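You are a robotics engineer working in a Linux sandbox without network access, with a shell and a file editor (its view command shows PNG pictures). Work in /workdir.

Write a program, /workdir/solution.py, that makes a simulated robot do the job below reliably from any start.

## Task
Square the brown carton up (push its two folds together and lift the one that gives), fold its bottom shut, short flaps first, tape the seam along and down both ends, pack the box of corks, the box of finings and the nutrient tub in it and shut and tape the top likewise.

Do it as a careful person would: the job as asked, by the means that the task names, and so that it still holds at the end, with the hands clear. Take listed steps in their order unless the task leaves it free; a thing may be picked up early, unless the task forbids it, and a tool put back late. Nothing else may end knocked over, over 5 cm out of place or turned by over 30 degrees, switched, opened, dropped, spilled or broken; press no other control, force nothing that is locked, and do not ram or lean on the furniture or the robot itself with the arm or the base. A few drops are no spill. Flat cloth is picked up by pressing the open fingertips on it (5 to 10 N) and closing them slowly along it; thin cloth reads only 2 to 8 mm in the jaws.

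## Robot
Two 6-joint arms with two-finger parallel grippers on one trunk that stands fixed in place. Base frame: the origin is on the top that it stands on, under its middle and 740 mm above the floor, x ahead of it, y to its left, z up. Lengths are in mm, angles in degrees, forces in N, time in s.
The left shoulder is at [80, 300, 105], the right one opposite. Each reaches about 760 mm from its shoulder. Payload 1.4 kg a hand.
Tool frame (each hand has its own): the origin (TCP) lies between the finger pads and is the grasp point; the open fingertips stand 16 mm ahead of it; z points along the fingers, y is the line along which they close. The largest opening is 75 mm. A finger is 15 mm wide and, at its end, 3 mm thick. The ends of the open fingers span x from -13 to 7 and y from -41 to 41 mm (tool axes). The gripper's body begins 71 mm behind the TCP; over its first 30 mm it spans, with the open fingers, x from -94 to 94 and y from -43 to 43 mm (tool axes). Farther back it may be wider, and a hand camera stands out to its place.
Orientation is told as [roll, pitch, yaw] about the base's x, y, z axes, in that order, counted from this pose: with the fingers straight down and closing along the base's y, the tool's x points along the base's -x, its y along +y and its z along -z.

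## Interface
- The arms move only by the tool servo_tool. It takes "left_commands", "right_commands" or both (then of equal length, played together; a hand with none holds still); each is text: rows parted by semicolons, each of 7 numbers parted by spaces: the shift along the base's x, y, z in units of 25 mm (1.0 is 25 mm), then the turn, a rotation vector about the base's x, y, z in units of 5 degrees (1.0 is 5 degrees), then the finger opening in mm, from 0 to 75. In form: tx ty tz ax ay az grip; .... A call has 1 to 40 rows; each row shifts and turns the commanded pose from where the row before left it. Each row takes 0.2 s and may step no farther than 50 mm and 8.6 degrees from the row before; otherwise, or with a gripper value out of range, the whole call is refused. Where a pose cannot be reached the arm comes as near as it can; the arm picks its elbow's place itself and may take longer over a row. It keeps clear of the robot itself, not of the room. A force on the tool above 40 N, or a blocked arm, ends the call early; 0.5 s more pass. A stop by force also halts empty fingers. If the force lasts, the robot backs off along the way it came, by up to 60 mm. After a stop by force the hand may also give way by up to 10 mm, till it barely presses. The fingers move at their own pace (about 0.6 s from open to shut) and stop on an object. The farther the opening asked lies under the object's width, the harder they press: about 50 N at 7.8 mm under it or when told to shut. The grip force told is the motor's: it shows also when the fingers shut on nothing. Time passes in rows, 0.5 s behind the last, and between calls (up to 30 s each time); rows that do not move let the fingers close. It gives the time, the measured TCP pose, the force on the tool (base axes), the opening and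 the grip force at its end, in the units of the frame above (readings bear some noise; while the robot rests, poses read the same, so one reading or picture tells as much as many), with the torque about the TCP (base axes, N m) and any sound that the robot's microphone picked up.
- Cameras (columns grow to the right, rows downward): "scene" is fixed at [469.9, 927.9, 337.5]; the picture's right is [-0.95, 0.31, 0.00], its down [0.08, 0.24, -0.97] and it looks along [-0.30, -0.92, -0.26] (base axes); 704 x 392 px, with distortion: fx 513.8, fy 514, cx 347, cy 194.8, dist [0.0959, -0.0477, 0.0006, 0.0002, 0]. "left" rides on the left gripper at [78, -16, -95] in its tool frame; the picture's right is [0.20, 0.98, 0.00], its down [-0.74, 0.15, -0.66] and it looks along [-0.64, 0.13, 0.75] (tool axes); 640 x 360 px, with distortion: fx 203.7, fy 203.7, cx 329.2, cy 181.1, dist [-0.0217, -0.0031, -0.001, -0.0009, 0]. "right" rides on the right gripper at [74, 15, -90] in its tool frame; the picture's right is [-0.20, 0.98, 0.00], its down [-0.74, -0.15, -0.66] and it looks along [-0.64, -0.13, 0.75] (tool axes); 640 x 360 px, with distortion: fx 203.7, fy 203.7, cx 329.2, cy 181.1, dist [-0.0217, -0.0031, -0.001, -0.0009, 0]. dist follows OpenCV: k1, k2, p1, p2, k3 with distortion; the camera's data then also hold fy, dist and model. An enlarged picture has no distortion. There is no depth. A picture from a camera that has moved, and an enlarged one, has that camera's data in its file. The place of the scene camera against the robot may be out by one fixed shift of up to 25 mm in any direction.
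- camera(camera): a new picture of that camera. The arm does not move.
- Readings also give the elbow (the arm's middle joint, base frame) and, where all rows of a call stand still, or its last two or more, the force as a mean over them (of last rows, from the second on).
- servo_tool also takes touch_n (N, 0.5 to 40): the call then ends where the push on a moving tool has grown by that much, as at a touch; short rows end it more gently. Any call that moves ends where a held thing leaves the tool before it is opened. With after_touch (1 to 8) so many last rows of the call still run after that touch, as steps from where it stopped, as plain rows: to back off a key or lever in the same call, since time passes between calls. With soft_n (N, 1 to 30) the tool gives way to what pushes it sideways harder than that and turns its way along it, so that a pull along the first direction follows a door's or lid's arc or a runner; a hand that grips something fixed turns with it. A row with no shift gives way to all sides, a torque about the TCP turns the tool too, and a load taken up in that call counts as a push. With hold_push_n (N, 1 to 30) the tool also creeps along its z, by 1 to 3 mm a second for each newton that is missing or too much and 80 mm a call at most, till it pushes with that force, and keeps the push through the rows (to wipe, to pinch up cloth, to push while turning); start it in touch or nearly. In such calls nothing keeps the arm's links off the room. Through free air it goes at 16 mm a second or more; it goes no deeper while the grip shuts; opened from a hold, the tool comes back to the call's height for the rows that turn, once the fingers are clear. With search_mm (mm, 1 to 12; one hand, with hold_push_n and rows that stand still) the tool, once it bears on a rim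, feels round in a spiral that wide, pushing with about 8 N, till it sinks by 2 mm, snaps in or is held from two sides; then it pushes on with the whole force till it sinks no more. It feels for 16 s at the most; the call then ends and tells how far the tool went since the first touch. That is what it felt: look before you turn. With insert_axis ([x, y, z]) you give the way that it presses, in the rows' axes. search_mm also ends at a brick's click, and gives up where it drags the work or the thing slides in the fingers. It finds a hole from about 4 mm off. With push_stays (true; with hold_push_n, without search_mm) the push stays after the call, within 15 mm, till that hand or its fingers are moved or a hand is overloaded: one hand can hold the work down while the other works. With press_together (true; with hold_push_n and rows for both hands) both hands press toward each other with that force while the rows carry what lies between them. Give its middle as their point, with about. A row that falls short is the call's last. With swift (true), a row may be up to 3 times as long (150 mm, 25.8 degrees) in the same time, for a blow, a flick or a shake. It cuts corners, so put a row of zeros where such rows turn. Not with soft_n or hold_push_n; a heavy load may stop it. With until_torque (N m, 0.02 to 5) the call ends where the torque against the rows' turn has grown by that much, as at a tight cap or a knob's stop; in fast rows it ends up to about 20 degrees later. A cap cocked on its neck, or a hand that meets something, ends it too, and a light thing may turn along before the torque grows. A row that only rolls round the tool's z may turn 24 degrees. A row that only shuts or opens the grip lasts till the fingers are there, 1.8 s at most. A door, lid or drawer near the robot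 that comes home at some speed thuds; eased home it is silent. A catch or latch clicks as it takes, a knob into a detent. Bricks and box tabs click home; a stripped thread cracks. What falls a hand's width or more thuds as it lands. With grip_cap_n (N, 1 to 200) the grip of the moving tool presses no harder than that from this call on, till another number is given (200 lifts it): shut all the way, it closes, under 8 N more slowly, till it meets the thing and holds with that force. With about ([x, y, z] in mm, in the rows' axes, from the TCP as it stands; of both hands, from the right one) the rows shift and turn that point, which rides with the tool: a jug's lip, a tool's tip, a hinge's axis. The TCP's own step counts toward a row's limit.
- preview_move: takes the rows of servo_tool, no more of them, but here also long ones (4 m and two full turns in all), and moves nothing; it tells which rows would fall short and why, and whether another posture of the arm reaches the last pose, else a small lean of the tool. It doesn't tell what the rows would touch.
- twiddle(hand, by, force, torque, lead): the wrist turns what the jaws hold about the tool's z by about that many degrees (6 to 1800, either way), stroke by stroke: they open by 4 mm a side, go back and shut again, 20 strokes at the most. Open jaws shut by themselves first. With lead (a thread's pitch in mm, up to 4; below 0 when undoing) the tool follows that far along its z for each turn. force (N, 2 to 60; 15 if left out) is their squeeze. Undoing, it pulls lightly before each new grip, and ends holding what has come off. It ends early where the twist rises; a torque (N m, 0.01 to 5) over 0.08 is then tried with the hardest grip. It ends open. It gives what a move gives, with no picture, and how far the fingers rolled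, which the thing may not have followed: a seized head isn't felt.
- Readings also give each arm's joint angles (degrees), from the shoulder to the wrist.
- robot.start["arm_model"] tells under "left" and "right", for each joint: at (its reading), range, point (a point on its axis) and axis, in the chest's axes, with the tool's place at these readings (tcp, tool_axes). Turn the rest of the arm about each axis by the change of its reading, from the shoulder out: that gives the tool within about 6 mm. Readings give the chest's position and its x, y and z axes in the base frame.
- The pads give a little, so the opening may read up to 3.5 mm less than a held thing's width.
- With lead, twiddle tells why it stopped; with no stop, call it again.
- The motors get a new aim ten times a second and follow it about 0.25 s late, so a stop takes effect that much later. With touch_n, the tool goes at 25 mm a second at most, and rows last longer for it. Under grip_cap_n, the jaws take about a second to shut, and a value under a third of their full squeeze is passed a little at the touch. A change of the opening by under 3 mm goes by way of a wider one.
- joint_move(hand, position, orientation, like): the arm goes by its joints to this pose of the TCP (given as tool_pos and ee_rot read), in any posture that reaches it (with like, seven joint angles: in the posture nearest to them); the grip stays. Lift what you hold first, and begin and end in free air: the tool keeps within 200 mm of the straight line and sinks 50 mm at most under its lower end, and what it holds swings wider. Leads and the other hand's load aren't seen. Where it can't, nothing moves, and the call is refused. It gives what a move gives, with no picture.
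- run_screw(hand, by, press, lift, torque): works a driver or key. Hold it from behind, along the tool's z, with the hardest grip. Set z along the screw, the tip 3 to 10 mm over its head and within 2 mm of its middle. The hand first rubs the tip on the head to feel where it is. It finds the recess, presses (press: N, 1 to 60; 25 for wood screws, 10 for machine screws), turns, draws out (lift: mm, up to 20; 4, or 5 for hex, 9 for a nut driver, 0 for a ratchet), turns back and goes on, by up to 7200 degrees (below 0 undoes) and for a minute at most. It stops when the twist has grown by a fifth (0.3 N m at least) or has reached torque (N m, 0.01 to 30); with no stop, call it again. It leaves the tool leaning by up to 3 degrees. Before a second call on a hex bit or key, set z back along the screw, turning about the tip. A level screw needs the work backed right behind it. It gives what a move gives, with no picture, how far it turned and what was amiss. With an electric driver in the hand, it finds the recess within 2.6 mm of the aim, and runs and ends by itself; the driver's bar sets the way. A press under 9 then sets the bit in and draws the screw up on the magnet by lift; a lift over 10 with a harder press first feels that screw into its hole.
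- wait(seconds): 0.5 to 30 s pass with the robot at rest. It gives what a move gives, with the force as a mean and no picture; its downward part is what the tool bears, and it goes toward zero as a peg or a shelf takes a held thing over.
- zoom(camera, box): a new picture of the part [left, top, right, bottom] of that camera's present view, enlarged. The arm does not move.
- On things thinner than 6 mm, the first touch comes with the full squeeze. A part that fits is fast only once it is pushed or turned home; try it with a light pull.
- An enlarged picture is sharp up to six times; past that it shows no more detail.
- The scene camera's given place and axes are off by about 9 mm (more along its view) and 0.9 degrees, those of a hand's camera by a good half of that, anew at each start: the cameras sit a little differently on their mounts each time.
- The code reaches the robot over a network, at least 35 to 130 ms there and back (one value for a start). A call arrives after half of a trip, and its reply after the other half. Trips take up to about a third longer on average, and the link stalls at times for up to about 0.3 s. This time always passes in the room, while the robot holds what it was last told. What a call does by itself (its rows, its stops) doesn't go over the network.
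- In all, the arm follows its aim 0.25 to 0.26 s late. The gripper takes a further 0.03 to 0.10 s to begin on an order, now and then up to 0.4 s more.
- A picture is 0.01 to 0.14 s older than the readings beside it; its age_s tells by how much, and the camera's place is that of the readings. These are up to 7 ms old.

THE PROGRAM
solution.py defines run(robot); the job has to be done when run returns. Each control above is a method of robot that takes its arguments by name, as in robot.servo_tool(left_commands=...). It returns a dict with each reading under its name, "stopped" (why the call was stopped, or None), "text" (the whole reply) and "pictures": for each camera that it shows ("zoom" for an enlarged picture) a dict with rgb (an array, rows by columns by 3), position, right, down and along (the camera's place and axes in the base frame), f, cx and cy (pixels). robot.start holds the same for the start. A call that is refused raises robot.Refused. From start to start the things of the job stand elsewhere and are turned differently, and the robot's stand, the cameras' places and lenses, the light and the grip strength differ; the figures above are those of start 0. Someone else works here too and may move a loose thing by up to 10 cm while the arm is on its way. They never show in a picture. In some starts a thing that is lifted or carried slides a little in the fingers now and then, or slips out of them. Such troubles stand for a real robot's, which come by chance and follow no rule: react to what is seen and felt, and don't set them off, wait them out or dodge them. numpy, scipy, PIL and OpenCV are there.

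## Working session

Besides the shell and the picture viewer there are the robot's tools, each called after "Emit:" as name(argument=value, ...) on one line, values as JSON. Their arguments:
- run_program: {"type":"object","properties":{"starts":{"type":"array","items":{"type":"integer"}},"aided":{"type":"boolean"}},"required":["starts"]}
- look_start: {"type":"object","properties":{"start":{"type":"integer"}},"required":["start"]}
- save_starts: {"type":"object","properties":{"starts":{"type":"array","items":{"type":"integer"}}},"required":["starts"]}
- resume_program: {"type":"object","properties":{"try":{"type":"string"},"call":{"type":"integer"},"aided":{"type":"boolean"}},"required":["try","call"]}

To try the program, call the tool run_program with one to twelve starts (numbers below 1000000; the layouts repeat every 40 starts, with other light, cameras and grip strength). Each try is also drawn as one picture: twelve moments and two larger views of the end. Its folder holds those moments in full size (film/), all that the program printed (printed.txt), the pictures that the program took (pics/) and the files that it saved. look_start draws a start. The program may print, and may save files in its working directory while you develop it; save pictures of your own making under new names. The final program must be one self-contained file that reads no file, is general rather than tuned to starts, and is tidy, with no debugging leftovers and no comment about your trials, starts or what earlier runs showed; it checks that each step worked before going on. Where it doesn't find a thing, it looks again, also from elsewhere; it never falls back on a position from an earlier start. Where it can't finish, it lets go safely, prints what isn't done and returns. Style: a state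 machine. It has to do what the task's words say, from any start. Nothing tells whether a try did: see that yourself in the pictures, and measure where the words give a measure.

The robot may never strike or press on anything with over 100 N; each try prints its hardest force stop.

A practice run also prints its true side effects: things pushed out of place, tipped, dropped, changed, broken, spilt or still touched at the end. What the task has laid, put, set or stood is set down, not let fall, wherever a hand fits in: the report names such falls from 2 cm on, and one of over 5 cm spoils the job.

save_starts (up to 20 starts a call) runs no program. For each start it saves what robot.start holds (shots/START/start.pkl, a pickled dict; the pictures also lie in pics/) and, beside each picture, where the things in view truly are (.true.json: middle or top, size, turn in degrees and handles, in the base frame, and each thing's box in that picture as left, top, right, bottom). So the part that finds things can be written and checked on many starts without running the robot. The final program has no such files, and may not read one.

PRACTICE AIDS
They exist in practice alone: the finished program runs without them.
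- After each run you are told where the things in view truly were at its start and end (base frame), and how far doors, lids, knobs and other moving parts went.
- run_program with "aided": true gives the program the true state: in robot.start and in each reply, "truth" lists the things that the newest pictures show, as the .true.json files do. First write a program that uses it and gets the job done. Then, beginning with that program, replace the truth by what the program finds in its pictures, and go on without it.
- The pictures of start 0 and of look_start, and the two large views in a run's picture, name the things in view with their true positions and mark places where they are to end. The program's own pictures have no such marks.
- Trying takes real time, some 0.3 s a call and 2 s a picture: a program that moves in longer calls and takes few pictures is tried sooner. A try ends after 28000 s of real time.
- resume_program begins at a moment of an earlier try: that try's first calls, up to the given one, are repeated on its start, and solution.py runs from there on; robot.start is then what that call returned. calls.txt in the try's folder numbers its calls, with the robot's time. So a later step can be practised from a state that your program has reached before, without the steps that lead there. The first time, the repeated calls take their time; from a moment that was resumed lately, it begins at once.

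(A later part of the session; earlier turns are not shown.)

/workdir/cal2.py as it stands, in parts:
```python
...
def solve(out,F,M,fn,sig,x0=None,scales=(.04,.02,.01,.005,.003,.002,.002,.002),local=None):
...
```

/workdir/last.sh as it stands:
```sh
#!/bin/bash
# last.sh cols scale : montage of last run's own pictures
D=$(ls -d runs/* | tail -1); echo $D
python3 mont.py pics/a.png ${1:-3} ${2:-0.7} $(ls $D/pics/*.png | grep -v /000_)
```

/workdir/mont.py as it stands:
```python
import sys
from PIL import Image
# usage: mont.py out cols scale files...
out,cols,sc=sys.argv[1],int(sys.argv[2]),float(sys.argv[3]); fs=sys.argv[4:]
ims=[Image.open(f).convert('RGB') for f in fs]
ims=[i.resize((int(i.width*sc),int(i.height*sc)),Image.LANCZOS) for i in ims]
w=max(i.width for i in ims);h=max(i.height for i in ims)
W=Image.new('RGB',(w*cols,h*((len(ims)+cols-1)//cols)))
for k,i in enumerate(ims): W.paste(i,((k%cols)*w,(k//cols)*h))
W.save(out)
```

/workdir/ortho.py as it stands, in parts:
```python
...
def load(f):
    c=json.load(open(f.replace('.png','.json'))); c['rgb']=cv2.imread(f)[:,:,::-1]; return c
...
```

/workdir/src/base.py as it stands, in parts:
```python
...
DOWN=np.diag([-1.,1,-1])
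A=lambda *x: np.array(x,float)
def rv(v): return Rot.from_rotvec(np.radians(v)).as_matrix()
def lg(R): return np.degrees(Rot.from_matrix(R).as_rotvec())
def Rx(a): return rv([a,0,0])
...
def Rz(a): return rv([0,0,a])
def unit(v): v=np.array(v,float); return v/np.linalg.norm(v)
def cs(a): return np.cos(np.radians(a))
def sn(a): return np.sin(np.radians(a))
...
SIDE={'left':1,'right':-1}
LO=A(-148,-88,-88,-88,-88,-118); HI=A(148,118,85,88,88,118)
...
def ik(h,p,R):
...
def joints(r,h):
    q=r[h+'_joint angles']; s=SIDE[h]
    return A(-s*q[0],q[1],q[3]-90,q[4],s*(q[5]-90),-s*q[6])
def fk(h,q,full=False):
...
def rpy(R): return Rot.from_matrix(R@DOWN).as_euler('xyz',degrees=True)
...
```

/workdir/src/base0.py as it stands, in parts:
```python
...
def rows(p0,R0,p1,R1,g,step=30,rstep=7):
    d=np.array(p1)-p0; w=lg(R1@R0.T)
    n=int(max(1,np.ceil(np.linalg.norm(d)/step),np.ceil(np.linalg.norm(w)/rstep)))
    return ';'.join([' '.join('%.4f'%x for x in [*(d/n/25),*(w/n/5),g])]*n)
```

```bash
cd /workdir; cat > src/calib.py <<'E'
import scipy.sparse as sparse
MOUNT={'left':(A(78,-16,-95.5),rv([-34.38,-28.08,74.67])),'right':(A(78,16,-95),rv([-29.48,-36.15,96.78]))}
TIPS=A([5,-38.5,13.8],[5,38.5,13.8])
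FLEX=A(0,.04,.07,.15,.2,0); PLAY=A(0,.04,.03,.05,.18,0)
def gtorque(h,q):
    p,R,P,AX=fk(h,q,True)
    ms=[(2,1.47,(P[1]+P[2])/2),(3,.98,(P[2]+P[3])/2),(4,.47,P[3]*.25+P[4]*.75+AX[4]*45),(5,.4,P[4]+R[:,2]*5),(6,.75,P[4]+R[:,2]*75)]
    return np.array([sum(m*((c[0]-P[j][0])*AX[j][1]-(c[1]-P[j][1])*AX[j][0]) for k,m,c in ms if k>j) for j in range(6)])*.00981
def joint_err(y,tq): return y[:6]+(FLEX+y[15:21])*tq+(PLAY+y[21:27])*np.tanh(tq/.1)
def true_pose(h,q,y,tq=None):
    p,R=fk(h,q+joint_err(y,gtorque(h,q) if tq is None else tq)); return p+y[12:15],R
def cam_pose(h,q,y,tq=None):
    p,R=true_pose(h,q,y,tq); return p+R@(MOUNT[h][0]+y[6:9]),R@rv(y[9:12])@MOUNT[h][1]
def read_joints(h,p,R,y):
    q=ik(h,p-y[12:15],R)[0]; return q-joint_err(y,gtorque(h,q))
def lens(c,X):
    x=X[...,0]/X[...,2]; y=X[...,1]/X[...,2]
    if 'dist' in c:
        k1,k2,p1,p2,k3=c['dist']; r=np.minimum(x*x+y*y,5); s=1+k1*r+k2*r*r+k3*r**3
        x,y=x*s+2*p1*x*y+p2*(r+2*x*x),y*s+p1*(r+2*y*y)+2*p2*x*y
    return np.stack([c['f']*x+c['cx'],c.get('fy',c['f'])*y+c['cy']],-1)
def rays(c,uv):
    K=np.array([[c['f'],0,c['cx']],[0,c.get('fy',c['f']),c['cy']],[0,0,1]])
    n=cv2.undistortPointsIter(np.array(uv,float).reshape(-1,1,2),K,np.array(c.get('dist',np.zeros(5)),float),None,None,(1,20,0)).reshape(-1,2)
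    n=np.c_[n,np.ones(len(n))]; return n/np.linalg.norm(n,axis=1)[:,None]
def tip_pixels(h,c,y): return lens(c,(TIPS-MOUNT[h][0]-y[6:9])@(rv(y[9:12])@MOUNT[h][1]))
def find_tips(h,c,g):
    o=[]
    for u,v in tip_pixels(h,c,np.zeros(12)).astype(int):
        w=cv2.resize(g[v-35:v+40,u-40:u+40].astype(np.float32),None,fx=4,fy=4,interpolation=cv2.INTER_CUBIC)
        lo,hi=np.percentile(w,3),np.percentile(w,60)
        n,l,st,_=cv2.connectedComponentsWithStats((w<.5*(lo+hi)).astype(np.uint8)); k=1+np.argmax(st[1:,4])
        Y,X=np.nonzero(l==k); m=Y<Y.min()+8
        o.append([u-40+(X[m].mean()+.5)/4-.5,v-35+(Y[m].mean()+.5)/4-.5])
    return np.array(o),.5*(lo+hi)
def calibrate(shots):
    """shots: (hand, joints, picture)"""
    N=27; n=len(shots); tips={}; mask={}; off={'left':0,'right':N}
    for h in SIDE:
        pics=[c for k,_,c in shots if k==h]; g=np.percentile([c['rgb'][...,0] for c in pics],75,axis=0)
        tips[h],level=find_tips(h,pics[0],g); tips[h]=(tips[h],pics[0])
        mask[h]=(1-cv2.dilate((g<level).astype(np.uint8),np.ones((13,13))))*255
    F=[]
    for h,q,c in shots:
        k,d=cv2.SIFT_create(1500,contrastThreshold=.015,enable_precise_upscale=True).detectAndCompute(cv2.cvtColor(c['rgb'],cv2.COLOR_RGB2GRAY),mask[h])
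        F.append((rays(c,[x.pt for x in k]),np.sqrt(d/d.sum(1,keepdims=True))))
    TQ=[gtorque(h,q) for h,q,_ in shots]
    cam=lambda x,i: cam_pose(shots[i][0],shots[i][1],x[off[shots[i][0]]:][:N],TQ[i])
    x=np.zeros(2*N); C=[cam(x,i) for i in range(n)]; M=[]
    for i in range(n):
        for j in range(i):
            D=np.sqrt(np.maximum(0,2-2*F[i][1]@F[j][1].T)); a=D.argmin(1); two=np.partition(D,1,axis=1)[:,:2]
            I=np.nonzero((two[:,0]<.75*two[:,1])&(D.argmin(0)[a]==np.arange(len(a)))&(two[:,0]<.4))[0]
            u0,v0=F[i][0][I],F[j][0][a[I]]; u=u0@C[i][1].T; v=v0@C[j][1].T; t=unit(C[j][0]-C[i][0])
            ok=(np.abs(epipolar(u,v,t))<.2)&(u@t>v@t-.15)
            M.append(np.c_[np.full((len(I),2),(i,j)),u0,v0][ok])
    M=np.vstack(M); I,J=M[:,0].astype(int),M[:,1].astype(int)
    sig=np.r_[.5,.4,.5,3,3,4,4,4,4,.4,.4,.3,30,30,30,1e-4,.02,.05,.1,.15,1e-4,1e-4,.03,.03,.05,.08,1e-4]
    def prior(h,y):
        q=A(-8*SIDE[h],22,-10,78,0,0)
        return np.r_[y/sig,(tip_pixels(h,tips[h][1],y)-tips[h][0]).ravel()/.5,(true_pose(h,q,y)[0]-fk(h,q)[0]-A(2,0,-1))/A(3,3,1.5)]
    for sc in (.06,.03,.015,.008,.004,.003,.002,.002):
        C=[cam(x,i) for i in range(n)]; G=np.zeros((6*n,2*N)); H0=np.zeros((2*N,2*N)); g0=np.zeros(2*N)
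        for i in range(n):
            for k in off[shots[i][0]]+np.arange(N):
                y=x.copy(); y[k]+=1e-3; p,R=cam(y,i); G[6*i:6*i+6,k]=np.r_[p-C[i][0],np.radians(lg(R@C[i][1].T))]/1e-3
        for h,o in off.items():
            y=x[o:o+N]; r=prior(h,y); Jp=np.array([(prior(h,y+d)-r)/1e-3 for d in np.eye(N)*1e-3]); H0[o:o+N,o:o+N]=Jp@Jp.T; g0[o:o+N]=Jp@r
        P=np.array([c[0] for c in C]); R=np.array([c[1] for c in C])
        u=np.einsum('nij,nj->ni',R[I],M[:,2:5]); v=np.einsum('nij,nj->ni',R[J],M[:,5:8]); t=P[J]-P[I]
        e=epipolar(u,v,t); D=np.zeros((len(e),12))
        for k,d in enumerate(np.eye(3)):
            D[:,6+k]=(epipolar(u,v,t+d*1e-3)-e)/1e-3; D[:,k]=-D[:,6+k]
            D[:,3+k]=(epipolar(u+1e-6*np.cross(d,u),v,t)-e)/1e-6; D[:,9+k]=(epipolar(u,v+1e-6*np.cross(d,v),t)-e)/1e-6
        Js=sparse.csr_matrix((D.ravel(),(np.repeat(np.arange(len(e)),12),np.c_[6*I[:,None]+np.arange(6),6*J[:,None]+np.arange(6)].ravel())),shape=(len(e),6*n))@G
        dx=np.zeros(2*N)
        for _ in range(5):
            ee=e+Js@dx; w=1/(1+(ee/sc)**2)**2/min(sc*2.5,.02)**2
            dx=-np.linalg.solve(Js.T@(Js*w[:,None])+H0,Js.T@(w*e)+g0)
        x=x+dx
    good=np.abs(ee)<.004; hands=np.array([SIDE[s[0]] for s in shots]); kind=hands[I]+hands[J]
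    return {h:x[o:o+N] for h,o in off.items()},[int(good[kind==k].sum()) for k in (2,0,-2)],mask
def epipolar(u,v,t): return (np.cross(u,v)*t).sum(1)/np.sqrt((np.cross(t,u)**2).sum(1)+(np.cross(t,v)**2).sum(1))
E
cat > t.py <<'E'
exec(open('src/base.py').read());exec(open('src/calib.py').read())
np.set_printoptions(precision=2)
from scipy.optimize import minimize
from scipy.ndimage import map_coordinates
CAL={}
for s in (11,2,3):
    out,T,sc=pickle.load(open(f'runs/009_start{s}/cal.pkl','rb'))
    sh=[(o[0],o[1],o[4]) for o in out]; Y,n,_=calibrate(sh); print(n)
    w=T['back wall']; ax=unit(A(*T['right wall']['centre'])-T['left wall']['centre']); Q2=Rz(np.degrees(np.arctan2(ax[1],ax[0])))
    P=np.array([A(*w['centre'])+Q2@A(-110,e,1) for e in np.r_[55:120:4,-120:-55:4]])
    cams=[]
    for h,q,c in sh:
        c=dict(c); c['p'],c['R']=cam_pose(h,q,Y[h])
        g=c['rgb'][...,0].astype(np.float32); c['bh']=cv2.morphologyEx(g,cv2.MORPH_BLACKHAT,np.ones((9,9))); cams.append(c)
    d=np.zeros(3)
    for sg in (4,2,1):
        for c in cams: c['g']=cv2.GaussianBlur(c['bh'],(0,0),sg)
        f=lambda d:-sum(map_coordinates(c['g'],lens(c,(P-d-c['p'])@c['R']).T[::-1],order=1).sum() for c in cams if ((P-c['position'])@c['along']).min()>50)
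        d=minimize(f,d,method='Nelder-Mead',options=dict(initial_simplex=np.r_[[d],d+np.eye(3)*sg],xatol=.1,fatol=9)).x
    print(s,d); CAL[s]={}
    for h in SIDE: Y[h][12:15]+=d; CAL[s][h]=Y[h].round(3).tolist(); print(Y[h])
json.dump(CAL,open('cal.json','w'))
E
time python3 t.py
```

```text
[6038, 4028, 4830]
11 [ 0.31 -2.45  0.89]
[  0.25  -0.4   -0.51  -4.55  -1.36  -0.64   6.24  -3.01   0.75  -0.17   0.18   0.14 -13.08   2.18   5.29   0.     0.02   0.08   0.07   0.18   0.     0.    -0.    -0.    -0.     0.07   0.  ]
[ 0.1  -0.48 -0.31  2.37 -1.81  2.46  5.31  1.26 -4.59  0.21 -0.48 -0.23 10.86  2.39 -2.21  0.    0.02 -0.    0.09 -0.13  0.    0.   -0.   -0.    0.   -0.06  0.  ]
[5467, 4893, 6626]
2 [ 1.85  0.15 -0.1 ]
[ 0.6   0.04  0.55 -1.56 -0.96  1.94 -2.15  1.27  5.84 -0.33 -0.02  0.01  1.44 -2.74  6.53  0.   -0.    0.03  0.09  0.    0.    0.    0.    0.   -0.    0.05  0.  ]
[-0.75  0.23 -0.14 -0.63  3.27  4.55 -5.62 -0.42 -3.46  0.32 -0.03 -0.19  3.73 -7.57  3.57  0.    0.02 -0.02  0.15  0.1   0.    0.    0.   -0.    0.   -0.07  0.  ]
[5049, 3895, 4578]
3 [ 1.51 -1.02 -0.34]
[ 0.24  0.12  0.19  2.81 -0.78 -3.67  1.37 -0.13 -2.34 -0.77 -0.09  0.11 18.93  2.7   2.73  0.   -0.    0.06  0.13 -0.15  0.    0.    0.    0.    0.    0.01  0.  ]
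[-0.35  0.29  0.11  4.03  0.63 -6.52 -2.27  0.16 -2.51 -0.09 -0.14  0.04 21.21  4.27 -1.1   0.    0.01 -0.03  0.1   0.05  0.    0.    0.    0.    0.   -0.04  0.  ]
real	0m35.623s
user	0m59.185s
sys	0m1.114s
```

```bash
cd /workdir; python3 - <<'E'
s=open('src/base.py').read()
i=s.index('LOG=[]'); open('src/base.py','w').write(s[:i])
E
cat > src/bot.py <<'E'
def log(*a):
    with open('log.txt','a') as f: print(*a,file=f)
class Bot:
    def __init__(s,robot,Y=None):
        s.robot=robot; s.r=robot.start; s.Y={h:np.array(Y[h]) if Y else np.zeros(27) for h in SIDE}
        if 'left_tool_pos' not in s.r: s.r=robot.wait(seconds=.5)
        s.cmd={}; s.aim={}
        for h in SIDE: s.reset(h)
        s.g={h:(0 if s.r[h+'_grip_force']>5 else min(75,max(0,s.r[h+'_gripper_width']))) for h in SIDE}
        s.T={}; s.upd(s.r); s.n=0
    def reset(s,h): s.cmd[h]=s.pose(h); s.aim[h]=fk(h,joints(s.r,h))
    def upd(s,r):
        for t in r.get('truth') or []: s.T[t['name'].replace('brown carton ','')]=t
        s.seen=[t['name'].replace('brown carton ','') for t in r.get('truth') or []]
        if 'left_tool_pos' in r: s.r=r
        for l in r['text'].split('\n'):
            if not l.startswith(('time','left_','right_','chest','taken','left joints allow','right joints allow')) and 'times; it has' not in l and l.strip(): log('   >>',l[:250])
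        return r
    def pose(s,h): return true_pose(h,joints(s.r,h),s.Y[h])
    def show(s,tag='',hs=('left','right')):
        r=s.r
        for h in ([hs] if isinstance(hs,str) else hs): log(tag,h[0],r['time'],s.pose(h)[0].round().astype(int),'e',s.pose(h)[0]-s.cmd[h][0],lg(s.pose(h)[1]@s.cmd[h][1].T),'F',A(*r[h+'_wrist_force']).round().astype(int),'w',r[h+'_gripper_width'])
    def state(s,tag=''):
        o=[]
        for n,t in sorted(s.T.items()):
            if n not in s.seen: continue
            if 'now' in t and (abs(t['now'])>0): o.append(''.join(w[0] for w in n.split())+'=%d'%t['now'])
            elif n=='brown carton': o.append('C%s y%d t%d'%(np.array(t['centre'],int),t['yaw'],t['tilt']))
            elif n=='inside': o.append('I%s y%d'%(np.array(t['top'],int),t['yaw']))
        log(tag,'t',s.r['time'],*o)
    def jm(s,h,p,R):
        q=read_joints(h,A(*p),R,s.Y[h]); m=min((q-LO).min(),(HI-q).min(),ik(h,p,R)[1]+5)
        if m<0: log('IK!',h,p,q,m)
        k=SIDE[h]; a=fk(h,q)
        r=s.upd(s.robot.joint_move(hand=h,position=[float(x) for x in a[0]],orientation=[float(x) for x in rpy(a[1])],like=[float(x) for x in (-k*q[0],q[1],0,q[2]+90,q[3],90+k*q[4],-k*q[5])]))
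        s.cmd[h]=(A(*p),R); s.aim[h]=a
        if r['stopped']: s.reset(h)
        return r
    def go(s,left=None,right=None,step=25,rstep=6,**kw):
        """each: list of (p,R[,g]) waypoints"""
        W={h:(w if isinstance(w,list) else [w]) for h,w in (('left',left),('right',right)) if w is not None}
        K=max(len(w) for w in W.values()); rows={h:[] for h in W}; cur={h:s.cmd[h] for h in W}; aim=dict(s.aim); worst={h:(0,) for h in W}
        for k in range(K):
            seg={}; n=1
            for h,w in W.items():
                x=w[min(k,len(w)-1)]; p=cur[h][0] if x[0] is None else A(*x[0]); R=cur[h][1] if x[1] is None else x[1]
                if len(x)>2: s.g[h]=x[2]
                d=p-cur[h][0]; a=lg(R@cur[h][1].T); seg[h]=(*cur[h],d,a); cur[h]=(p,R)
                n=int(max(n,np.ceil(np.linalg.norm(d)/step-1e-6),np.ceil(np.linalg.norm(a)/rstep-1e-6)))
            for h,(p,R,d,a) in seg.items():
                for t in np.arange(1,n+1)/n:
                    q=read_joints(h,p+d*t,rv(a*t)@R,s.Y[h]); m=min((q-LO).min(),(HI-q).min(),q[2]+75)
                    if m<worst[h][0]: worst[h]=(m,p+d*t,q)
                    x=fk(h,np.clip(q,LO+.5,HI-.5)); rows[h].append(' '.join('%.5f'%v for v in [*((x[0]-aim[h][0])/25),*(lg(x[1]@aim[h][1].T)/5),s.g[h]])); aim[h]=x
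        for h in W:
            if worst[h][0]<0: log('IK!',h,*worst[h])
        for i in range(0,len(rows[h]),40):
            r=s.upd(s.robot.servo_tool(**{h+'_commands':';'.join(rows[h][i:i+40]) for h in W},**kw))
            if r['stopped']:
                for h in W: s.reset(h)
                return r
        s.cmd.update(cur); s.aim=aim; return r
    def grip(s,h,g,**kw): return s.go(**{h:(None,None,g)},**kw)
    def rel(s,h,d,**kw): return s.go(**{h:(s.cmd[h][0]+d,None)},**kw)
    def wait(s,t=.5): return s.upd(s.robot.wait(seconds=t))
    def cam(s,c): return s.upd(s.robot.camera(camera=c))['pictures'][c]
    def look(s,p,size=500,tag=''):
        if not hasattr(s,'sc'): s.sc=s.robot.start['pictures'].get('scene') or s.cam('scene')
        c=s.sc; d=A(*p)-c['position']; z=d@c['along']; u=c['cx']+c['f']*d@c['right']/z; v=c['cy']+c['f']*d@c['down']/z; w=min(350,c['f']*size/2/z); hh=w*392/704
        u=np.clip(u,w,704-w); v=np.clip(v,hh,392-hh)
        r=s.upd(s.robot.zoom(camera='scene',box=[int(u-w),int(v-hh),int(u+w),int(v+hh)])); s.state('look '+tag)
        return r['pictures']['zoom']
E
cat > mk.sh <<'E'
#!/bin/bash
# mk.sh START < experiment : builds solution.py with the cached calibration of START as CAL
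{ cat src/base.py src/calib.py src/bot.py; python3 -c "import json;print('CAL=',json.load(open('cal.json')).get('$1'))"; cat; } > solution.py; python3 -m py_compile solution.py
E
chmod +x mk.sh; ./mk.sh 2 <<'E'
def run(robot):
    b=Bot(robot,CAL); C=A(355.5,173,12); Q=Rz(-.5)
    W=lambda x,y,z: C+Q@A(x,y,z)
    b.go(left=(None,None,0),right=(None,None,0))
    RR=Q@Rx(25)@DOWN; RL=Q@Rz(60)@DOWN
    b.jm('right',W(0,-126,100),RR); b.jm('left',W(0,272,100),RL)
    for z in (10,4,0,-4,-8,-12,-4):
        b.go(right=(W(0,-120,z)-16*RR[:,2],None),left=(W(0,272,16+z),None)); b.show('down%d'%z)
    b.look(W(0,60,60),700)
    for y in (264,258,252,246,240):
        b.go(left=(W(0,y,14),None),step=5); b.show('push'); b.state()
    for a in (4,7,10,15,20,30,40,50,60,70,80,90,100):
        RR=Q@Rx(max(25,a-48))@DOWN
        b.go(left=(W(0,110+150*cs(a)-max(0,20-a/2),150*sn(a)+max(-5,12-a/2)),None),right=(W(0,-118,-2)-16*RR[:,2],RR),step=5); b.show('arc%d'%a,'left'); b.state()
        if a in (10,30,60,100): b.look(W(0,60,60),700)
    b.rel('left',A(0,150,0),step=10); b.look(W(0,60,60),700)
    b.wait(5); b.state()
E
```

```text
(no output)
```

Emit:
run_program(starts=[2], aided=true)

```text
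start 2: the program ran to its end; ended at 43 s after 36 calls; force stops 0; side effects: parcel left is still touched; picture: runs/010_start2/film.png
truly, at the start (base frame, mm): box of corks middle [189.0, -103.0, 37.0], turned -40.0 degrees; brown carton inside top [400.0, 173.0, 91.0], turned 89.0 degrees; box of finings middle [342.0, -148.0, 40.0], turned -92.0 degrees; nutrient tub middle [310.0, -45.0, 44.0], turned 88.0 degrees; brown carton back wall middle [356.0, 323.0, 23.0], turned to 178.0 degrees (shut 90.0, open 0.0); brown carton back bottom flap middle [445.0, 322.0, 23.0], turned to 0.0 degrees (shut 90.0, open 0.0); brown carton right bottom flap middle [442.0, 357.0, 16.0], turned to -0.0 degrees (shut 90.0, open 0.0); brown carton right wall middle [357.0, 358.0, 16.0], turned to 2.0 degrees (shut 90.0, open 0.0); packing board middle [336.0, 248.0, 6.0], turned 89.0 degrees; brown carton back top flap middle [267.0, 324.0, 23.0], turned to 0.0 degrees (shut 90.0, open 0.0); brown carton front bottom flap middle [444.0, 172.0, 14.0], turned to 0.0 degrees (shut 90.0, open 0.0); brown carton right top flap middle [272.0, 359.0, 16.0], turned to -0.0 degrees (shut 90.0, open 0.0); brown carton left bottom flap middle [440.0, 137.0, 20.0], turned to 0.0 degrees (shut 90.0, open 0.0); brown carton left wall middle [355.0, 138.0, 20.0], turned to 2.0 degrees (shut 90.0, open 0.0); brown carton left top flap middle [270.0, 139.0, 20.0], turned to 0.0 degrees (shut 90.0, open 0.0); red tape gun middle [335.0, 561.0, 41.0], turned -176.0 degrees
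truly, at the end (base frame, mm): brown carton middle [356.0, 164.0, 14.0], turned 91.0 degrees; box of corks middle [189.0, -103.0, 37.0], turned -40.0 degrees; brown carton inside top [400.0, 165.0, 91.0], turned 91.0 degrees; nutrient tub middle [310.0, -45.0, 44.0], turned 88.0 degrees; brown carton left wall middle [357.0, 113.0, 62.0], turned to 36.4 degrees (shut 90.0, open 0.0); brown carton left top flap middle [272.0, 112.0, 62.0], turned to 0.0 degrees (shut 90.0, open 0.0); brown carton left bottom flap middle [442.0, 115.0, 62.0], turned to 0.0 degrees (shut 90.0, open 0.0); brown carton right wall middle [353.0, 336.0, 59.0], turned to 36.4 degrees (shut 90.0, open 0.0); brown carton back wall middle [354.0, 285.0, 107.0], turned to 143.6 degrees (shut 90.0, open 0.0); brown carton right top flap middle [268.0, 334.0, 58.0], turned to -0.0 degrees (shut 90.0, open 0.0); brown carton right bottom flap middle [438.0, 337.0, 58.0], turned to -0.0 degrees (shut 90.0, open 0.0); brown carton front top flap middle [267.0, 163.0, 14.0], turned to 0.1 degrees (shut 90.0, open 0.0); brown carton front bottom flap middle [445.0, 166.0, 14.0], turned to 0.1 degrees (shut 90.0, open 0.0); brown carton back top flap middle [265.0, 283.0, 107.0], turned to 0.0 degrees (shut 90.0, open 0.0); brown carton back bottom flap middle [443.0, 286.0, 107.0], turned to 0.0 degrees (shut 90.0, open 0.0); red tape gun middle [335.0, 561.0, 41.0], turned -176.0 degrees
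truly, parts that move: brown carton back wall turns from 90 (shut) to 0 (open) degrees: 178 at the start, 83.7 to 178 on the way, 143.6 at the end; brown carton back bottom flap turns from 90 (shut) to 0 (open) degrees: 0 at the start, 0 to 0 on the way, 0 at the end; brown carton right bottom flap turns from 90 (shut) to 0 (open) degrees: -0 at the start, -0 to -0 on the way, -0 at the end; brown carton right wall turns from 90 (shut) to 0 (open) degrees: 2 at the start, 2 to 96.3 on the way, 36.4 at the end; brown carton back top flap turns from 90 (shut) to 0 (open) degrees: 0 at the start, 0 to 0 on the way, 0 at the end; brown carton front bottom flap turns from 90 (shut) to 0 (open) degrees: 0 at the start, 0 to 0.1 on the way, 0.1 at the end; brown carton right top flap turns from 90 (shut) to 0 (open) degrees: -0 at the start, -0 to -0 on the way, -0 at the end; brown carton left bottom flap turns from 90 (shut) to 0 (open) degrees: 0 at the start, 0 to 0 on the way, 0 at the end
```

```bash
cd /workdir; D=$(./last.sh); cat $D/log.txt
```

```text
down10 l 4.9 [355 447  47] e [-3.3  2.5  8.7] [ 0. -0. -0.] F [0 1 1] w 0.0
down10 r 4.9 [352  46  44] e [-2.6 -0.5  7.8] [-0.6 -0.6  0.5] F [-1  0  2] w 0.0
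down4 l 5.7 [357 449  40] e [-0.5  4.1  8.5] [ 0.4 -0.6  0.1] F [-1  0  1] w 0.0
down4 r 5.7 [355  48  42] e [ 0.3  2.  11.2] [ 0.1 -1.5  0.5] F [0 1 2] w 0.0
down0 l 6.4 [357 449  37] e [-0.7  4.   8.8] [ 0.5 -0.7  0.1] F [0 0 2] w 0.0
down0 r 6.4 [355  47  37] e [ 0.5  1.1 10.8] [ 0.  -1.4  0.4] F [0 0 1] w 0.0
down-4 l 7.2 [358 449  33] e [-0.2  4.3  8.7] [ 0.5 -0.7 -0. ] F [0 0 1] w 0.0
down-4 r 7.2 [356  48  33] e [ 1.3  1.8 10.8] [ 0.1 -1.5  0.4] F [0 0 2] w 0.0
down-8 l 8.0 [359 450  29] e [0.8 4.9 9. ] [ 0.5 -0.8  0.1] F [-1  0  2] w 0.0
down-8 r 8.0 [356  48  29] e [ 1.4  1.9 10.6] [ 0.1 -1.5  0.4] F [0 1 1] w 0.0
down-12 l 8.7 [358 449  27] e [ 0.6  4.1 11.2] [ 0.5 -0.7 -0. ] F [0 1 5] w 0.0
down-12 r 8.7 [356  48  26] e [ 1.3  1.8 11.2] [ 0.1 -1.5  0.4] F [-1  0  2] w 0.0
down-4 l 9.5 [358 449  28] e [0.4 3.9 3.8] [ 0.5 -0.7 -0. ] F [0 0 3] w 0.0
down-4 r 9.5 [356  48  26] e [2.1 1.8 3.8] [ 0.2 -1.5  0.3] F [-2 -1  0] w 0.0
look  t 9.5 bw=178 I[400 173  91] y89 lw=2 rw=2
push l 10.5 [359 448  28] e [ 1.2 10.9  2.1] [ 1.1 -0.5 -0. ] F [2 2 0] w 0.0
push r 10.5 [356  48  26] e [2.1 1.8 3.8] [ 0.2 -1.5  0.3] F [-1 -2  1] w 0.0
 t 10.5 bw=178 I[400 173  91] y89 lw=2 rw=2
push l 11.5 [360 442  28] e [ 2.2 11.3  1.8] [ 1.4 -0.2 -0. ] F [2 4 4] w 0.0
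push r 11.5 [356  48  26] e [2.1 1.8 3.8] [ 0.2 -1.5  0.3] F [-1 -1  0] w 0.0
 t 11.5 bw=178 I[400 173  91] y89 lw=2 rw=2
push l 12.5 [360 437  28] e [ 2.6 11.9  2.1] [ 1.6 -0.4  0.1] F [3 5 4] w 0.0
push r 12.5 [356  48  26] e [2.1 1.8 3.8] [ 0.2 -1.5  0.3] F [-2 -1  0] w 0.0
 t 12.5 bw=178 I[400 173  91] y89 lw=2 rw=2
push l 13.4 [361 432  28] e [ 3.4 13.4  2. ] [ 1.9 -0.4  0.1] F [2 3 3] w 0.0
push r 13.4 [356  48  26] e [2.1 1.8 3.8] [ 0.2 -1.5  0.3] F [-1 -1  1] w 0.0
 t 13.4 bw=178 I[399 169  91] y89 lw=2 rw=2
push l 14.4 [361 429  28] e [ 3.3 16.3  1.8] [ 2.3 -0.5  0.2] F [2 5 4] w 0.0
push r 14.4 [356  47  26] e [1.9 0.9 3.8] [ 0.2 -1.3  0.3] F [-1 -2  1] w 0.0
 t 14.4 bw=178 I[399 166  91] y89 lw=2 rw=2
arc4 l 15.4 [360 429  28] e [ 2.7 14.3 -4.5] [ 2.2 -0.3  0.3] F [ 2  4 -1] w 0.0
 t 15.4 bw=178 I[399 166  91] y89 lw=2 rw=2
arc7 l 16.4 [359 428  29] e [ 1.  12.7 -9.6] [2.1 0.1 0.3] F [ 0  3 -2] w 0.0
 t 16.4 bw=178 I[398 165  91] y89 lw=2 rw=2
arc10 l 17.3 [357 427  33] e [ -0.2  11.1 -11.6] [1.8 0.6 0.2] F [ 1  3 -2] w 0.0
 t 17.3 bw=178 I[398 163  92] y90 lw=2 rw=2
look  t 17.3 bw=178 I[398 163  92] y90 lw=2 rw=2
arc15 l 18.6 [356 426  44] e [ -1.4  10.8 -11.4] [1.6 1.  0.2] F [ 0  2 -2] w 0.0
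 t 18.6 bw=178 I[397 161  95] y90 lw=2 rw=2
arc20 l 19.7 [356 425  53] e [ -1.6  11.4 -11.9] [1.5 1.1 0.2] F [ 0  3 -2] w 0.0
 t 19.7 bw=178 I[397 159  98] y90 lw=2 rw=2
arc30 l 21.1 [359 422  72] e [  1.4  14.1 -11.7] [1.9 0.4 0.2] F [ 0  4 -1] w 0.0
 t 21.1 bw=178 I[398 153 103] y90 lw=2 rw=2
look  t 21.1 bw=178 I[398 153 103] y90 lw=2 rw=2
arc40 l 22.8 [361 418  93] e [  3.8  19.7 -10.4] [ 3.2 -0.3  0.3] F [ 0  5 -1] w 0.0
 t 22.8 bw=178 I[399 147 108] y89 lw=2 rw=2
arc50 l 24.5 [364 409 112] e [ 7.1 29.6 -9.5] [ 5.4 -0.9  0.6] F [-1  7  0] w 0.0
 t 24.5 bw=178 I[399 138 113] y89 lw=2 rw=2
arc60 l 26.3 [369 400 130] e [11.7 41.6 -7.2] [ 8.2 -2.   1. ] F [ 0 10  1] w 0.0
 t 26.3 bw=178 I[400 129 118] y88 lw=2 rw=2
look  t 26.3 bw=178 I[400 129 118] y88 lw=2 rw=2
arc70 l 28.1 [372 388 143] e [15.5 53.3 -5.1] [11.1 -3.2  1.5] F [ 1 12  2] w 0.0
 t 28.1 bw=178 I[401 118 121] y87 lw=2 rw=2
arc80 l 29.9 [376 374 153] e [19.  64.6 -1.8] [14.  -4.3  2.3] F [ 0 16  3] w 0.0
 t 29.9 bw=177 I[402 105 123] y87 lw=2 rw=2
arc90 l 31.7 [370 312 161] e [14.  28.9  3.7] [ 7.8 -3.9  0.1] F [2 5 7] w 0.0
 t 31.7 bw=111 I[404 140  91] y87 lw=68 rw=68
arc100 l 33.5 [361 267 161] e [4.4 9.8 6.4] [ 1.8 -1.8  0.1] F [0 2 2] w 0.0
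 t 33.5 bw=83 I[402 162  92] y89 lw=96 rw=96
look  t 33.5 bw=83 C[358 162  15] y89 t1 ftf=0 I[402 163  92] y89 lw=96 rw=96
look  t 37.1 bw=143 C[356 164  14] y91 t0 fbf=0 ftf=0 I[401 165  91] y91 lw=36 rw=36
 t 42.7 bw=143 C[356 164  14] y91 t0 fbf=0 ftf=0 I[400 165  91] y91 lw=36 rw=36
```

View /workdir/pics/a.png

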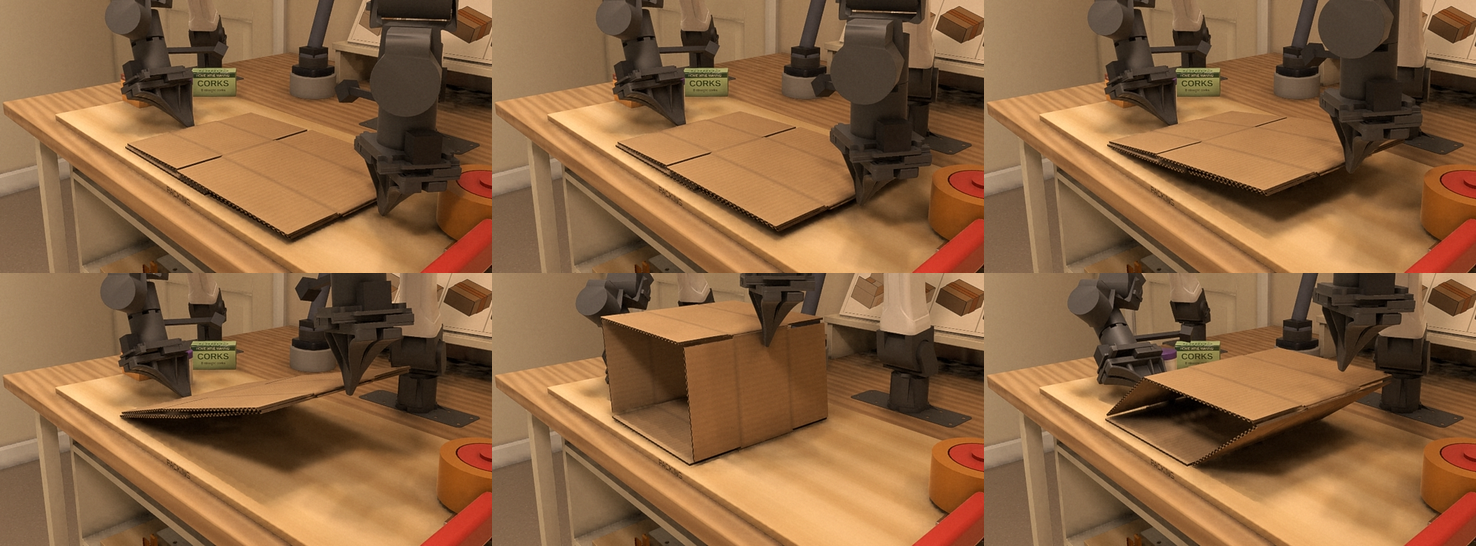

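```bash
cd /workdir; ./mk.sh 2 <<'E'
def run(robot):
    b=Bot(robot); rng=np.random.default_rng(0); out=[]
    for h in SIDE: b.jm(h,*fk(h,A(0,20,-15,60,0,0)))
    for k in range(50):
        W={}
        for h in SIDE:
            while 1:
                sc=(1,.3,.08)[k%3]
                p=b.cmd[h][0]+rng.normal(size=3)*60*sc; R=rv(rng.normal(size=3)*15*sc)@b.cmd[h][1]
                if ik(h,p,R)[1]>12 and 140<p[2]<300 and 250<p[0]<520 and 150<SIDE[h]*p[1]<450 and R[2,2]<-.3: break
            W[h]=(p,R)
        q0={h:joints(b.r,h) for h in SIDE}; b.go(**W,step=20)
        q1={h:joints(b.r,h) for h in SIDE}
        if k%5==0: b.wait(1)
        out+=[(q0[h],ik(h,*b.aim[h])[0],q1[h],joints(b.r,h),gtorque(h,q1[h])) for h in SIDE]
    pickle.dump(np.array(out),open('fr.pkl','wb'))
E
```

```text
(no output)
```

Emit:
run_program(starts=[2,3])

```text
start 2: the program ran to its end; ended at 77 s after 62 calls; force stops 0; side effects: none; picture: runs/011_start2/film.png
truly, at the start (base frame, mm): box of corks middle [189.0, -103.0, 37.0], turned -40.0 degrees; brown carton inside top [400.0, 173.0, 91.0], turned 89.0 degrees; box of finings middle [342.0, -148.0, 40.0], turned -92.0 degrees; nutrient tub middle [310.0, -45.0, 44.0], turned 88.0 degrees; brown carton back wall middle [356.0, 323.0, 23.0], turned to 178.0 degrees (shut 90.0, open 0.0); brown carton back bottom flap middle [445.0, 322.0, 23.0], turned to 0.0 degrees (shut 90.0, open 0.0); brown carton right bottom flap middle [442.0, 357.0, 16.0], turned to -0.0 degrees (shut 90.0, open 0.0); brown carton right wall middle [357.0, 358.0, 16.0], turned to 2.0 degrees (shut 90.0, open 0.0); packing board middle [336.0, 248.0, 6.0], turned 89.0 degrees; brown carton back top flap middle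 [267.0, 324.0, 23.0], turned to 0.0 degrees (shut 90.0, open 0.0); brown carton front bottom flap middle [444.0, 172.0, 14.0], turned to 0.0 degrees (shut 90.0, open 0.0); brown carton right top flap middle [272.0, 359.0, 16.0], turned to -0.0 degrees (shut 90.0, open 0.0); brown carton left bottom flap middle [440.0, 137.0, 20.0], turned to 0.0 degrees (shut 90.0, open 0.0); brown carton left wall middle [355.0, 138.0, 20.0], turned to 2.0 degrees (shut 90.0, open 0.0); brown carton left top flap middle [270.0, 139.0, 20.0], turned to 0.0 degrees (shut 90.0, open 0.0); red tape gun middle [335.0, 561.0, 41.0], turned -176.0 degrees
truly, at the end (base frame, mm): box of corks middle [189.0, -103.0, 37.0], turned -40.0 degrees; brown carton inside top [400.0, 173.0, 91.0], turned 89.0 degrees; box of finings middle [342.0, -148.0, 40.0], turned -92.0 degrees; nutrient tub middle [310.0, -45.0, 44.0], turned 88.0 degrees; brown carton right top flap middle [272.0, 359.0, 16.0], turned to -0.0 degrees (shut 90.0, open 0.0); brown carton back top flap middle [267.0, 324.0, 23.0], turned to 0.0 degrees (shut 90.0, open 0.0); brown carton right wall middle [357.0, 358.0, 16.0], turned to 2.0 degrees (shut 90.0, open 0.0); brown carton back wall middle [356.0, 323.0, 23.0], turned to 178.0 degrees (shut 90.0, open 0.0); red tape gun middle [335.0, 561.0, 41.0], turned -176.0 degrees; packing board middle [336.0, 248.0, 6.0], turned 89.0 degrees; brown carton right bottom flap middle [442.0, 357.0, 16.0], turned to -0.0 degrees (shut 90.0, open 0.0); brown carton back bottom flap middle [445.0, 322.0, 23.0], turned to 0.0 degrees (shut 90.0, open 0.0); brown carton left top flap middle [270.0, 139.0, 20.0], turned to 0.0 degrees (shut 90.0, open 0.0); brown carton left wall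 middle [355.0, 138.0, 20.0], turned to 2.0 degrees (shut 90.0, open 0.0); brown carton front bottom flap middle [444.0, 172.0, 14.0], turned to 0.0 degrees (shut 90.0, open 0.0); brown carton left bottom flap middle [440.0, 137.0, 20.0], turned to 0.0 degrees (shut 90.0, open 0.0)
truly, parts that move: brown carton back wall turns from 90 (shut) to 0 (open) degrees: 178 at the start, 178 to 178 on the way, 178 at the end; brown carton back bottom flap turns from 90 (shut) to 0 (open) degrees: 0 at the start, 0 to 0 on the way, 0 at the end; brown carton right bottom flap turns from 90 (shut) to 0 (open) degrees: -0 at the start, -0 to -0 on the way, -0 at the end; brown carton right wall turns from 90 (shut) to 0 (open) degrees: 2 at the start, 2 to 2 on the way, 2 at the end; brown carton back top flap turns from 90 (shut) to 0 (open) degrees: 0 at the start, 0 to 0 on the way, 0 at the end; brown carton front bottom flap turns from 90 (shut) to 0 (open) degrees: 0 at the start, 0 to 0 on the way, 0 at the end; brown carton right top flap turns from 90 (shut) to 0 (open) degrees: -0 at the start, -0 to -0 on the way, -0 at the end; brown carton left bottom flap turns from 90 (shut) to 0 (open) degrees: 0 at the start, 0 to 0 on the way, 0 at the end

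start 3: the program ran to its end; ended at 75 s after 62 calls; force stops 0; side effects: none; picture: runs/011_start3/film.png
truly, at the start (base frame, mm): brown carton middle [282.0, -45.0, 14.0], turned 93.0 degrees; box of corks middle [243.0, -228.0, 37.0], turned 163.0 degrees; brown carton inside top [327.0, -43.0, 91.0], turned 93.0 degrees; box of finings middle [372.0, -369.0, 40.0], turned 73.0 degrees; nutrient tub middle [288.0, -348.0, 44.0], turned 116.0 degrees; red tape gun middle [321.0, 313.0, 41.0], turned -174.0 degrees; brown carton right bottom flap middle [358.0, 144.0, 16.0], turned to -0.0 degrees (shut 90.0, open 0.0); brown carton back bottom flap middle [363.0, 109.0, 23.0], turned to 0.0 degrees (shut 90.0, open 0.0); brown carton right wall middle [273.0, 140.0, 16.0], turned to 2.0 degrees (shut 90.0, open 0.0); brown carton back wall middle [275.0, 105.0, 23.0], turned to 178.0 degrees (shut 90.0, open 0.0); brown carton left bottom flap middle [369.0, -76.0, 20.0], turned to 0.0 degrees (shut 90.0, open 0.0); brown carton left wall middle [284.0, -80.0, 20.0], turned to 2.0 degrees (shut 90.0, open 0.0); brown carton front bottom flap middle [371.0, -41.0, 14.0], turned to 0.0 degrees (shut 90.0, open 0.0); brown carton back top flap middle [186.0, 101.0, 23.0], turned to 0.0 degrees (shut 90.0, open 0.0); brown carton left top flap middle [199.0, -84.0, 20.0], turned to 0.0 degrees (shut 90.0, open 0.0); packing board middle [328.0, 0.0, 6.0], turned 91.0 degrees
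truly, at the end (base frame, mm): box of corks middle [243.0, -228.0, 37.0], turned 163.0 degrees; brown carton inside top [327.0, -43.0, 91.0], turned 93.0 degrees; box of finings middle [372.0, -369.0, 40.0], turned 73.0 degrees; nutrient tub middle [288.0, -348.0, 44.0], turned 116.0 degrees; red tape gun middle [321.0, 313.0, 41.0], turned -174.0 degrees; brown carton left wall middle [284.0, -80.0, 20.0], turned to 2.0 degrees (shut 90.0, open 0.0); brown carton left bottom flap middle [369.0, -76.0, 20.0], turned to 0.0 degrees (shut 90.0, open 0.0); brown carton left top flap middle [199.0, -84.0, 20.0], turned to 0.0 degrees (shut 90.0, open 0.0); brown carton front bottom flap middle [371.0, -41.0, 14.0], turned to 0.0 degrees (shut 90.0, open 0.0); brown carton front top flap middle [193.0, -49.0, 14.0], turned to 0.0 degrees (shut 90.0, open 0.0); packing board middle [328.0, 0.0, 6.0], turned 91.0 degrees; brown carton right wall middle [273.0, 140.0, 16.0], turned to 2.0 degrees (shut 90.0, open 0.0); brown carton right bottom flap middle [358.0, 144.0, 16.0], turned to -0.0 degrees (shut 90.0, open 0.0); brown carton back wall middle [275.0, 105.0, 23.0], turned to 178.0 degrees (shut 90.0, open 0.0); brown carton back bottom flap middle [363.0, 109.0, 23.0], turned to 0.0 degrees (shut 90.0, open 0.0); brown carton back top flap middle [186.0, 101.0, 23.0], turned to 0.0 degrees (shut 90.0, open 0.0)
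truly, parts that move: brown carton right bottom flap turns from 90 (shut) to 0 (open) degrees: -0 at the start, -0 to -0 on the way, -0 at the end; brown carton back bottom flap turns from 90 (shut) to 0 (open) degrees: 0 at the start, 0 to 0 on the way, 0 at the end; brown carton right wall turns from 90 (shut) to 0 (open) degrees: 2 at the start, 2 to 2 on the way, 2 at the end; brown carton back wall turns from 90 (shut) to 0 (open) degrees: 178 at the start, 178 to 178 on the way, 178 at the end; brown carton left bottom flap turns from 90 (shut) to 0 (open) degrees: 0 at the start, 0 to 0 on the way, 0 at the end; brown carton left wall turns from 90 (shut) to 0 (open) degrees: 2 at the start, 2 to 2 on the way, 2 at the end; brown carton front bottom flap turns from 90 (shut) to 0 (open) degrees: 0 at the start, 0 to 0 on the way, 0 at the end; brown carton back top flap turns from 90 (shut) to 0 (open) degrees: 0 at the start, 0 to 0 on the way, 0 at the end
```

```bash
cd /workdir; python3 -c "import matplotlib" ; cat > t.py <<'E'
import pickle,numpy as np,cv2
W=np.full((800,1500,3),255,np.uint8)
for r,s in enumerate((2,3)):
    D=pickle.load(open(f'runs/011_start{s}/fr.pkl','rb'))
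    for k in (0,1):
        d=D[k::2]; e=d[:,1]-d[:,2]; m=d[:,1]-d[:,0]
        print(s,k,'settle',np.abs(d[::5,3]-d[::5,2]).max(0))
        for j in range(6):
            cx,cy=125+250*j,100+200*(2*r+k); cv2.line(W,(cx-120,cy),(cx+120,cy),(0,0,0));cv2.line(W,(cx,cy-50),(cx,cy+50),(0,0,0))
            for a,b in zip(m[:,j],e[:,j]): cv2.circle(W,(int(cx+30*np.arcsinh(a)),int(cy-50*b)),2,(255,0,0),-1)
            ok=np.abs(m[:,j])>1.5; X=np.c_[np.sign(m[:,j]),np.sign(m[:,j])*np.abs(d[:,4,j]),np.ones(len(m)),d[:,4,j]][ok]
            c=np.linalg.lstsq(X,e[ok,j],rcond=1e-3)[0]; c2=np.linalg.lstsq(X[:,[0,2]],e[ok,j])[0]; print('  ',j,c.round(2),(X@c-e[ok,j]).std().round(2),c2.round(2),(X[:,[0,2]]@c2-e[ok,j]).std().round(2))
cv2.imwrite('pics/a.png',W)
E
python3 t.py
```

```text
2 0 settle [0.1 0.2 0.1 0.9 1.6 1.2]
   0 [ 0.45  0.   -0.01  0.  ] 0.17 [ 0.45 -0.01] 0.17
   1 [ 0.28  0.11  0.16 -0.04] 0.18 [0.72 0.02] 0.33
   2 [-0.5   0.23 -1.1   0.14] 0.32 [ 0.98 -0.16] 0.33
   3 [ 2.11 -0.34  1.82 -1.32] 0.55 [1.66 0.  ] 0.6
   4 [ 1.2  -0.29 -0.   -0.71] 0.49 [ 1.21 -0.01] 0.49
   5 [ 1.03 -0.    0.11 -0.  ] 0.33 [1.03 0.11] 0.33
2 1 settle [0.1 0.4 0.3 2.2 0.9 0.7]
   0 [0.41 0.   0.03 0.  ] 0.13 [0.41 0.03] 0.13
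   1 [ 0.13  0.13  0.07 -0.02] 0.22 [ 0.93 -0.02] 0.46
   2 [ 2.75 -0.3  -3.49  0.52] 0.33 [ 0.93 -0.34] 0.36
   3 [ 0.86  0.45  0.55 -0.21] 0.72 [1.35 0.3 ] 0.72
   4 [1.05 1.54 0.17 0.38] 0.57 [1.29 0.15] 0.6
   5 [ 1.12  0.    0.05 -0.  ] 0.46 [1.12 0.05] 0.46
3 0 settle [0.1 0.1 0.3 1.  1.4 1. ]
   0 [ 0.41  0.   -0.06  0.  ] 0.16 [ 0.41 -0.06] 0.16
   1 [ 0.41  0.09  0.13 -0.03] 0.16 [0.76 0.03] 0.26
   2 [-0.58  0.25 -0.33  0.01] 0.32 [ 1.03 -0.27] 0.33
   3 [ 1.69 -0.05  1.75 -1.17] 0.57 [1.64 0.12] 0.61
   4 [ 1.24 -0.9  -0.01 -1.82] 0.48 [ 1.25 -0.04] 0.52
   5 [ 1.26 -0.    0.2  -0.  ] 0.42 [1.26 0.2 ] 0.42
3 1 settle [0.1 0.5 0.3 1.5 0.9 0.4]
   0 [ 0.41  0.   -0.02  0.  ] 0.22 [ 0.41 -0.02] 0.22
   1 [ 0.38  0.11  0.08 -0.03] 0.26 [ 1.04 -0.05] 0.43
   2 [ 2.47 -0.24 -2.17  0.31] 0.41 [ 1.02 -0.27] 0.42
   3 [ 1.13  0.25 -0.3   0.46] 0.82 [1.39 0.19] 0.82
   4 [1.02 1.95 0.18 0.39] 0.57 [1.33 0.15] 0.62
   5 [ 1.08 -0.   -0.05 -0.  ] 0.4 [ 1.08 -0.05] 0.4Traceback (most recent call last):
  File "<string>", line 1, in <module>
    import matplotlib
ModuleNotFoundError: No module named 'matplotlib'
```

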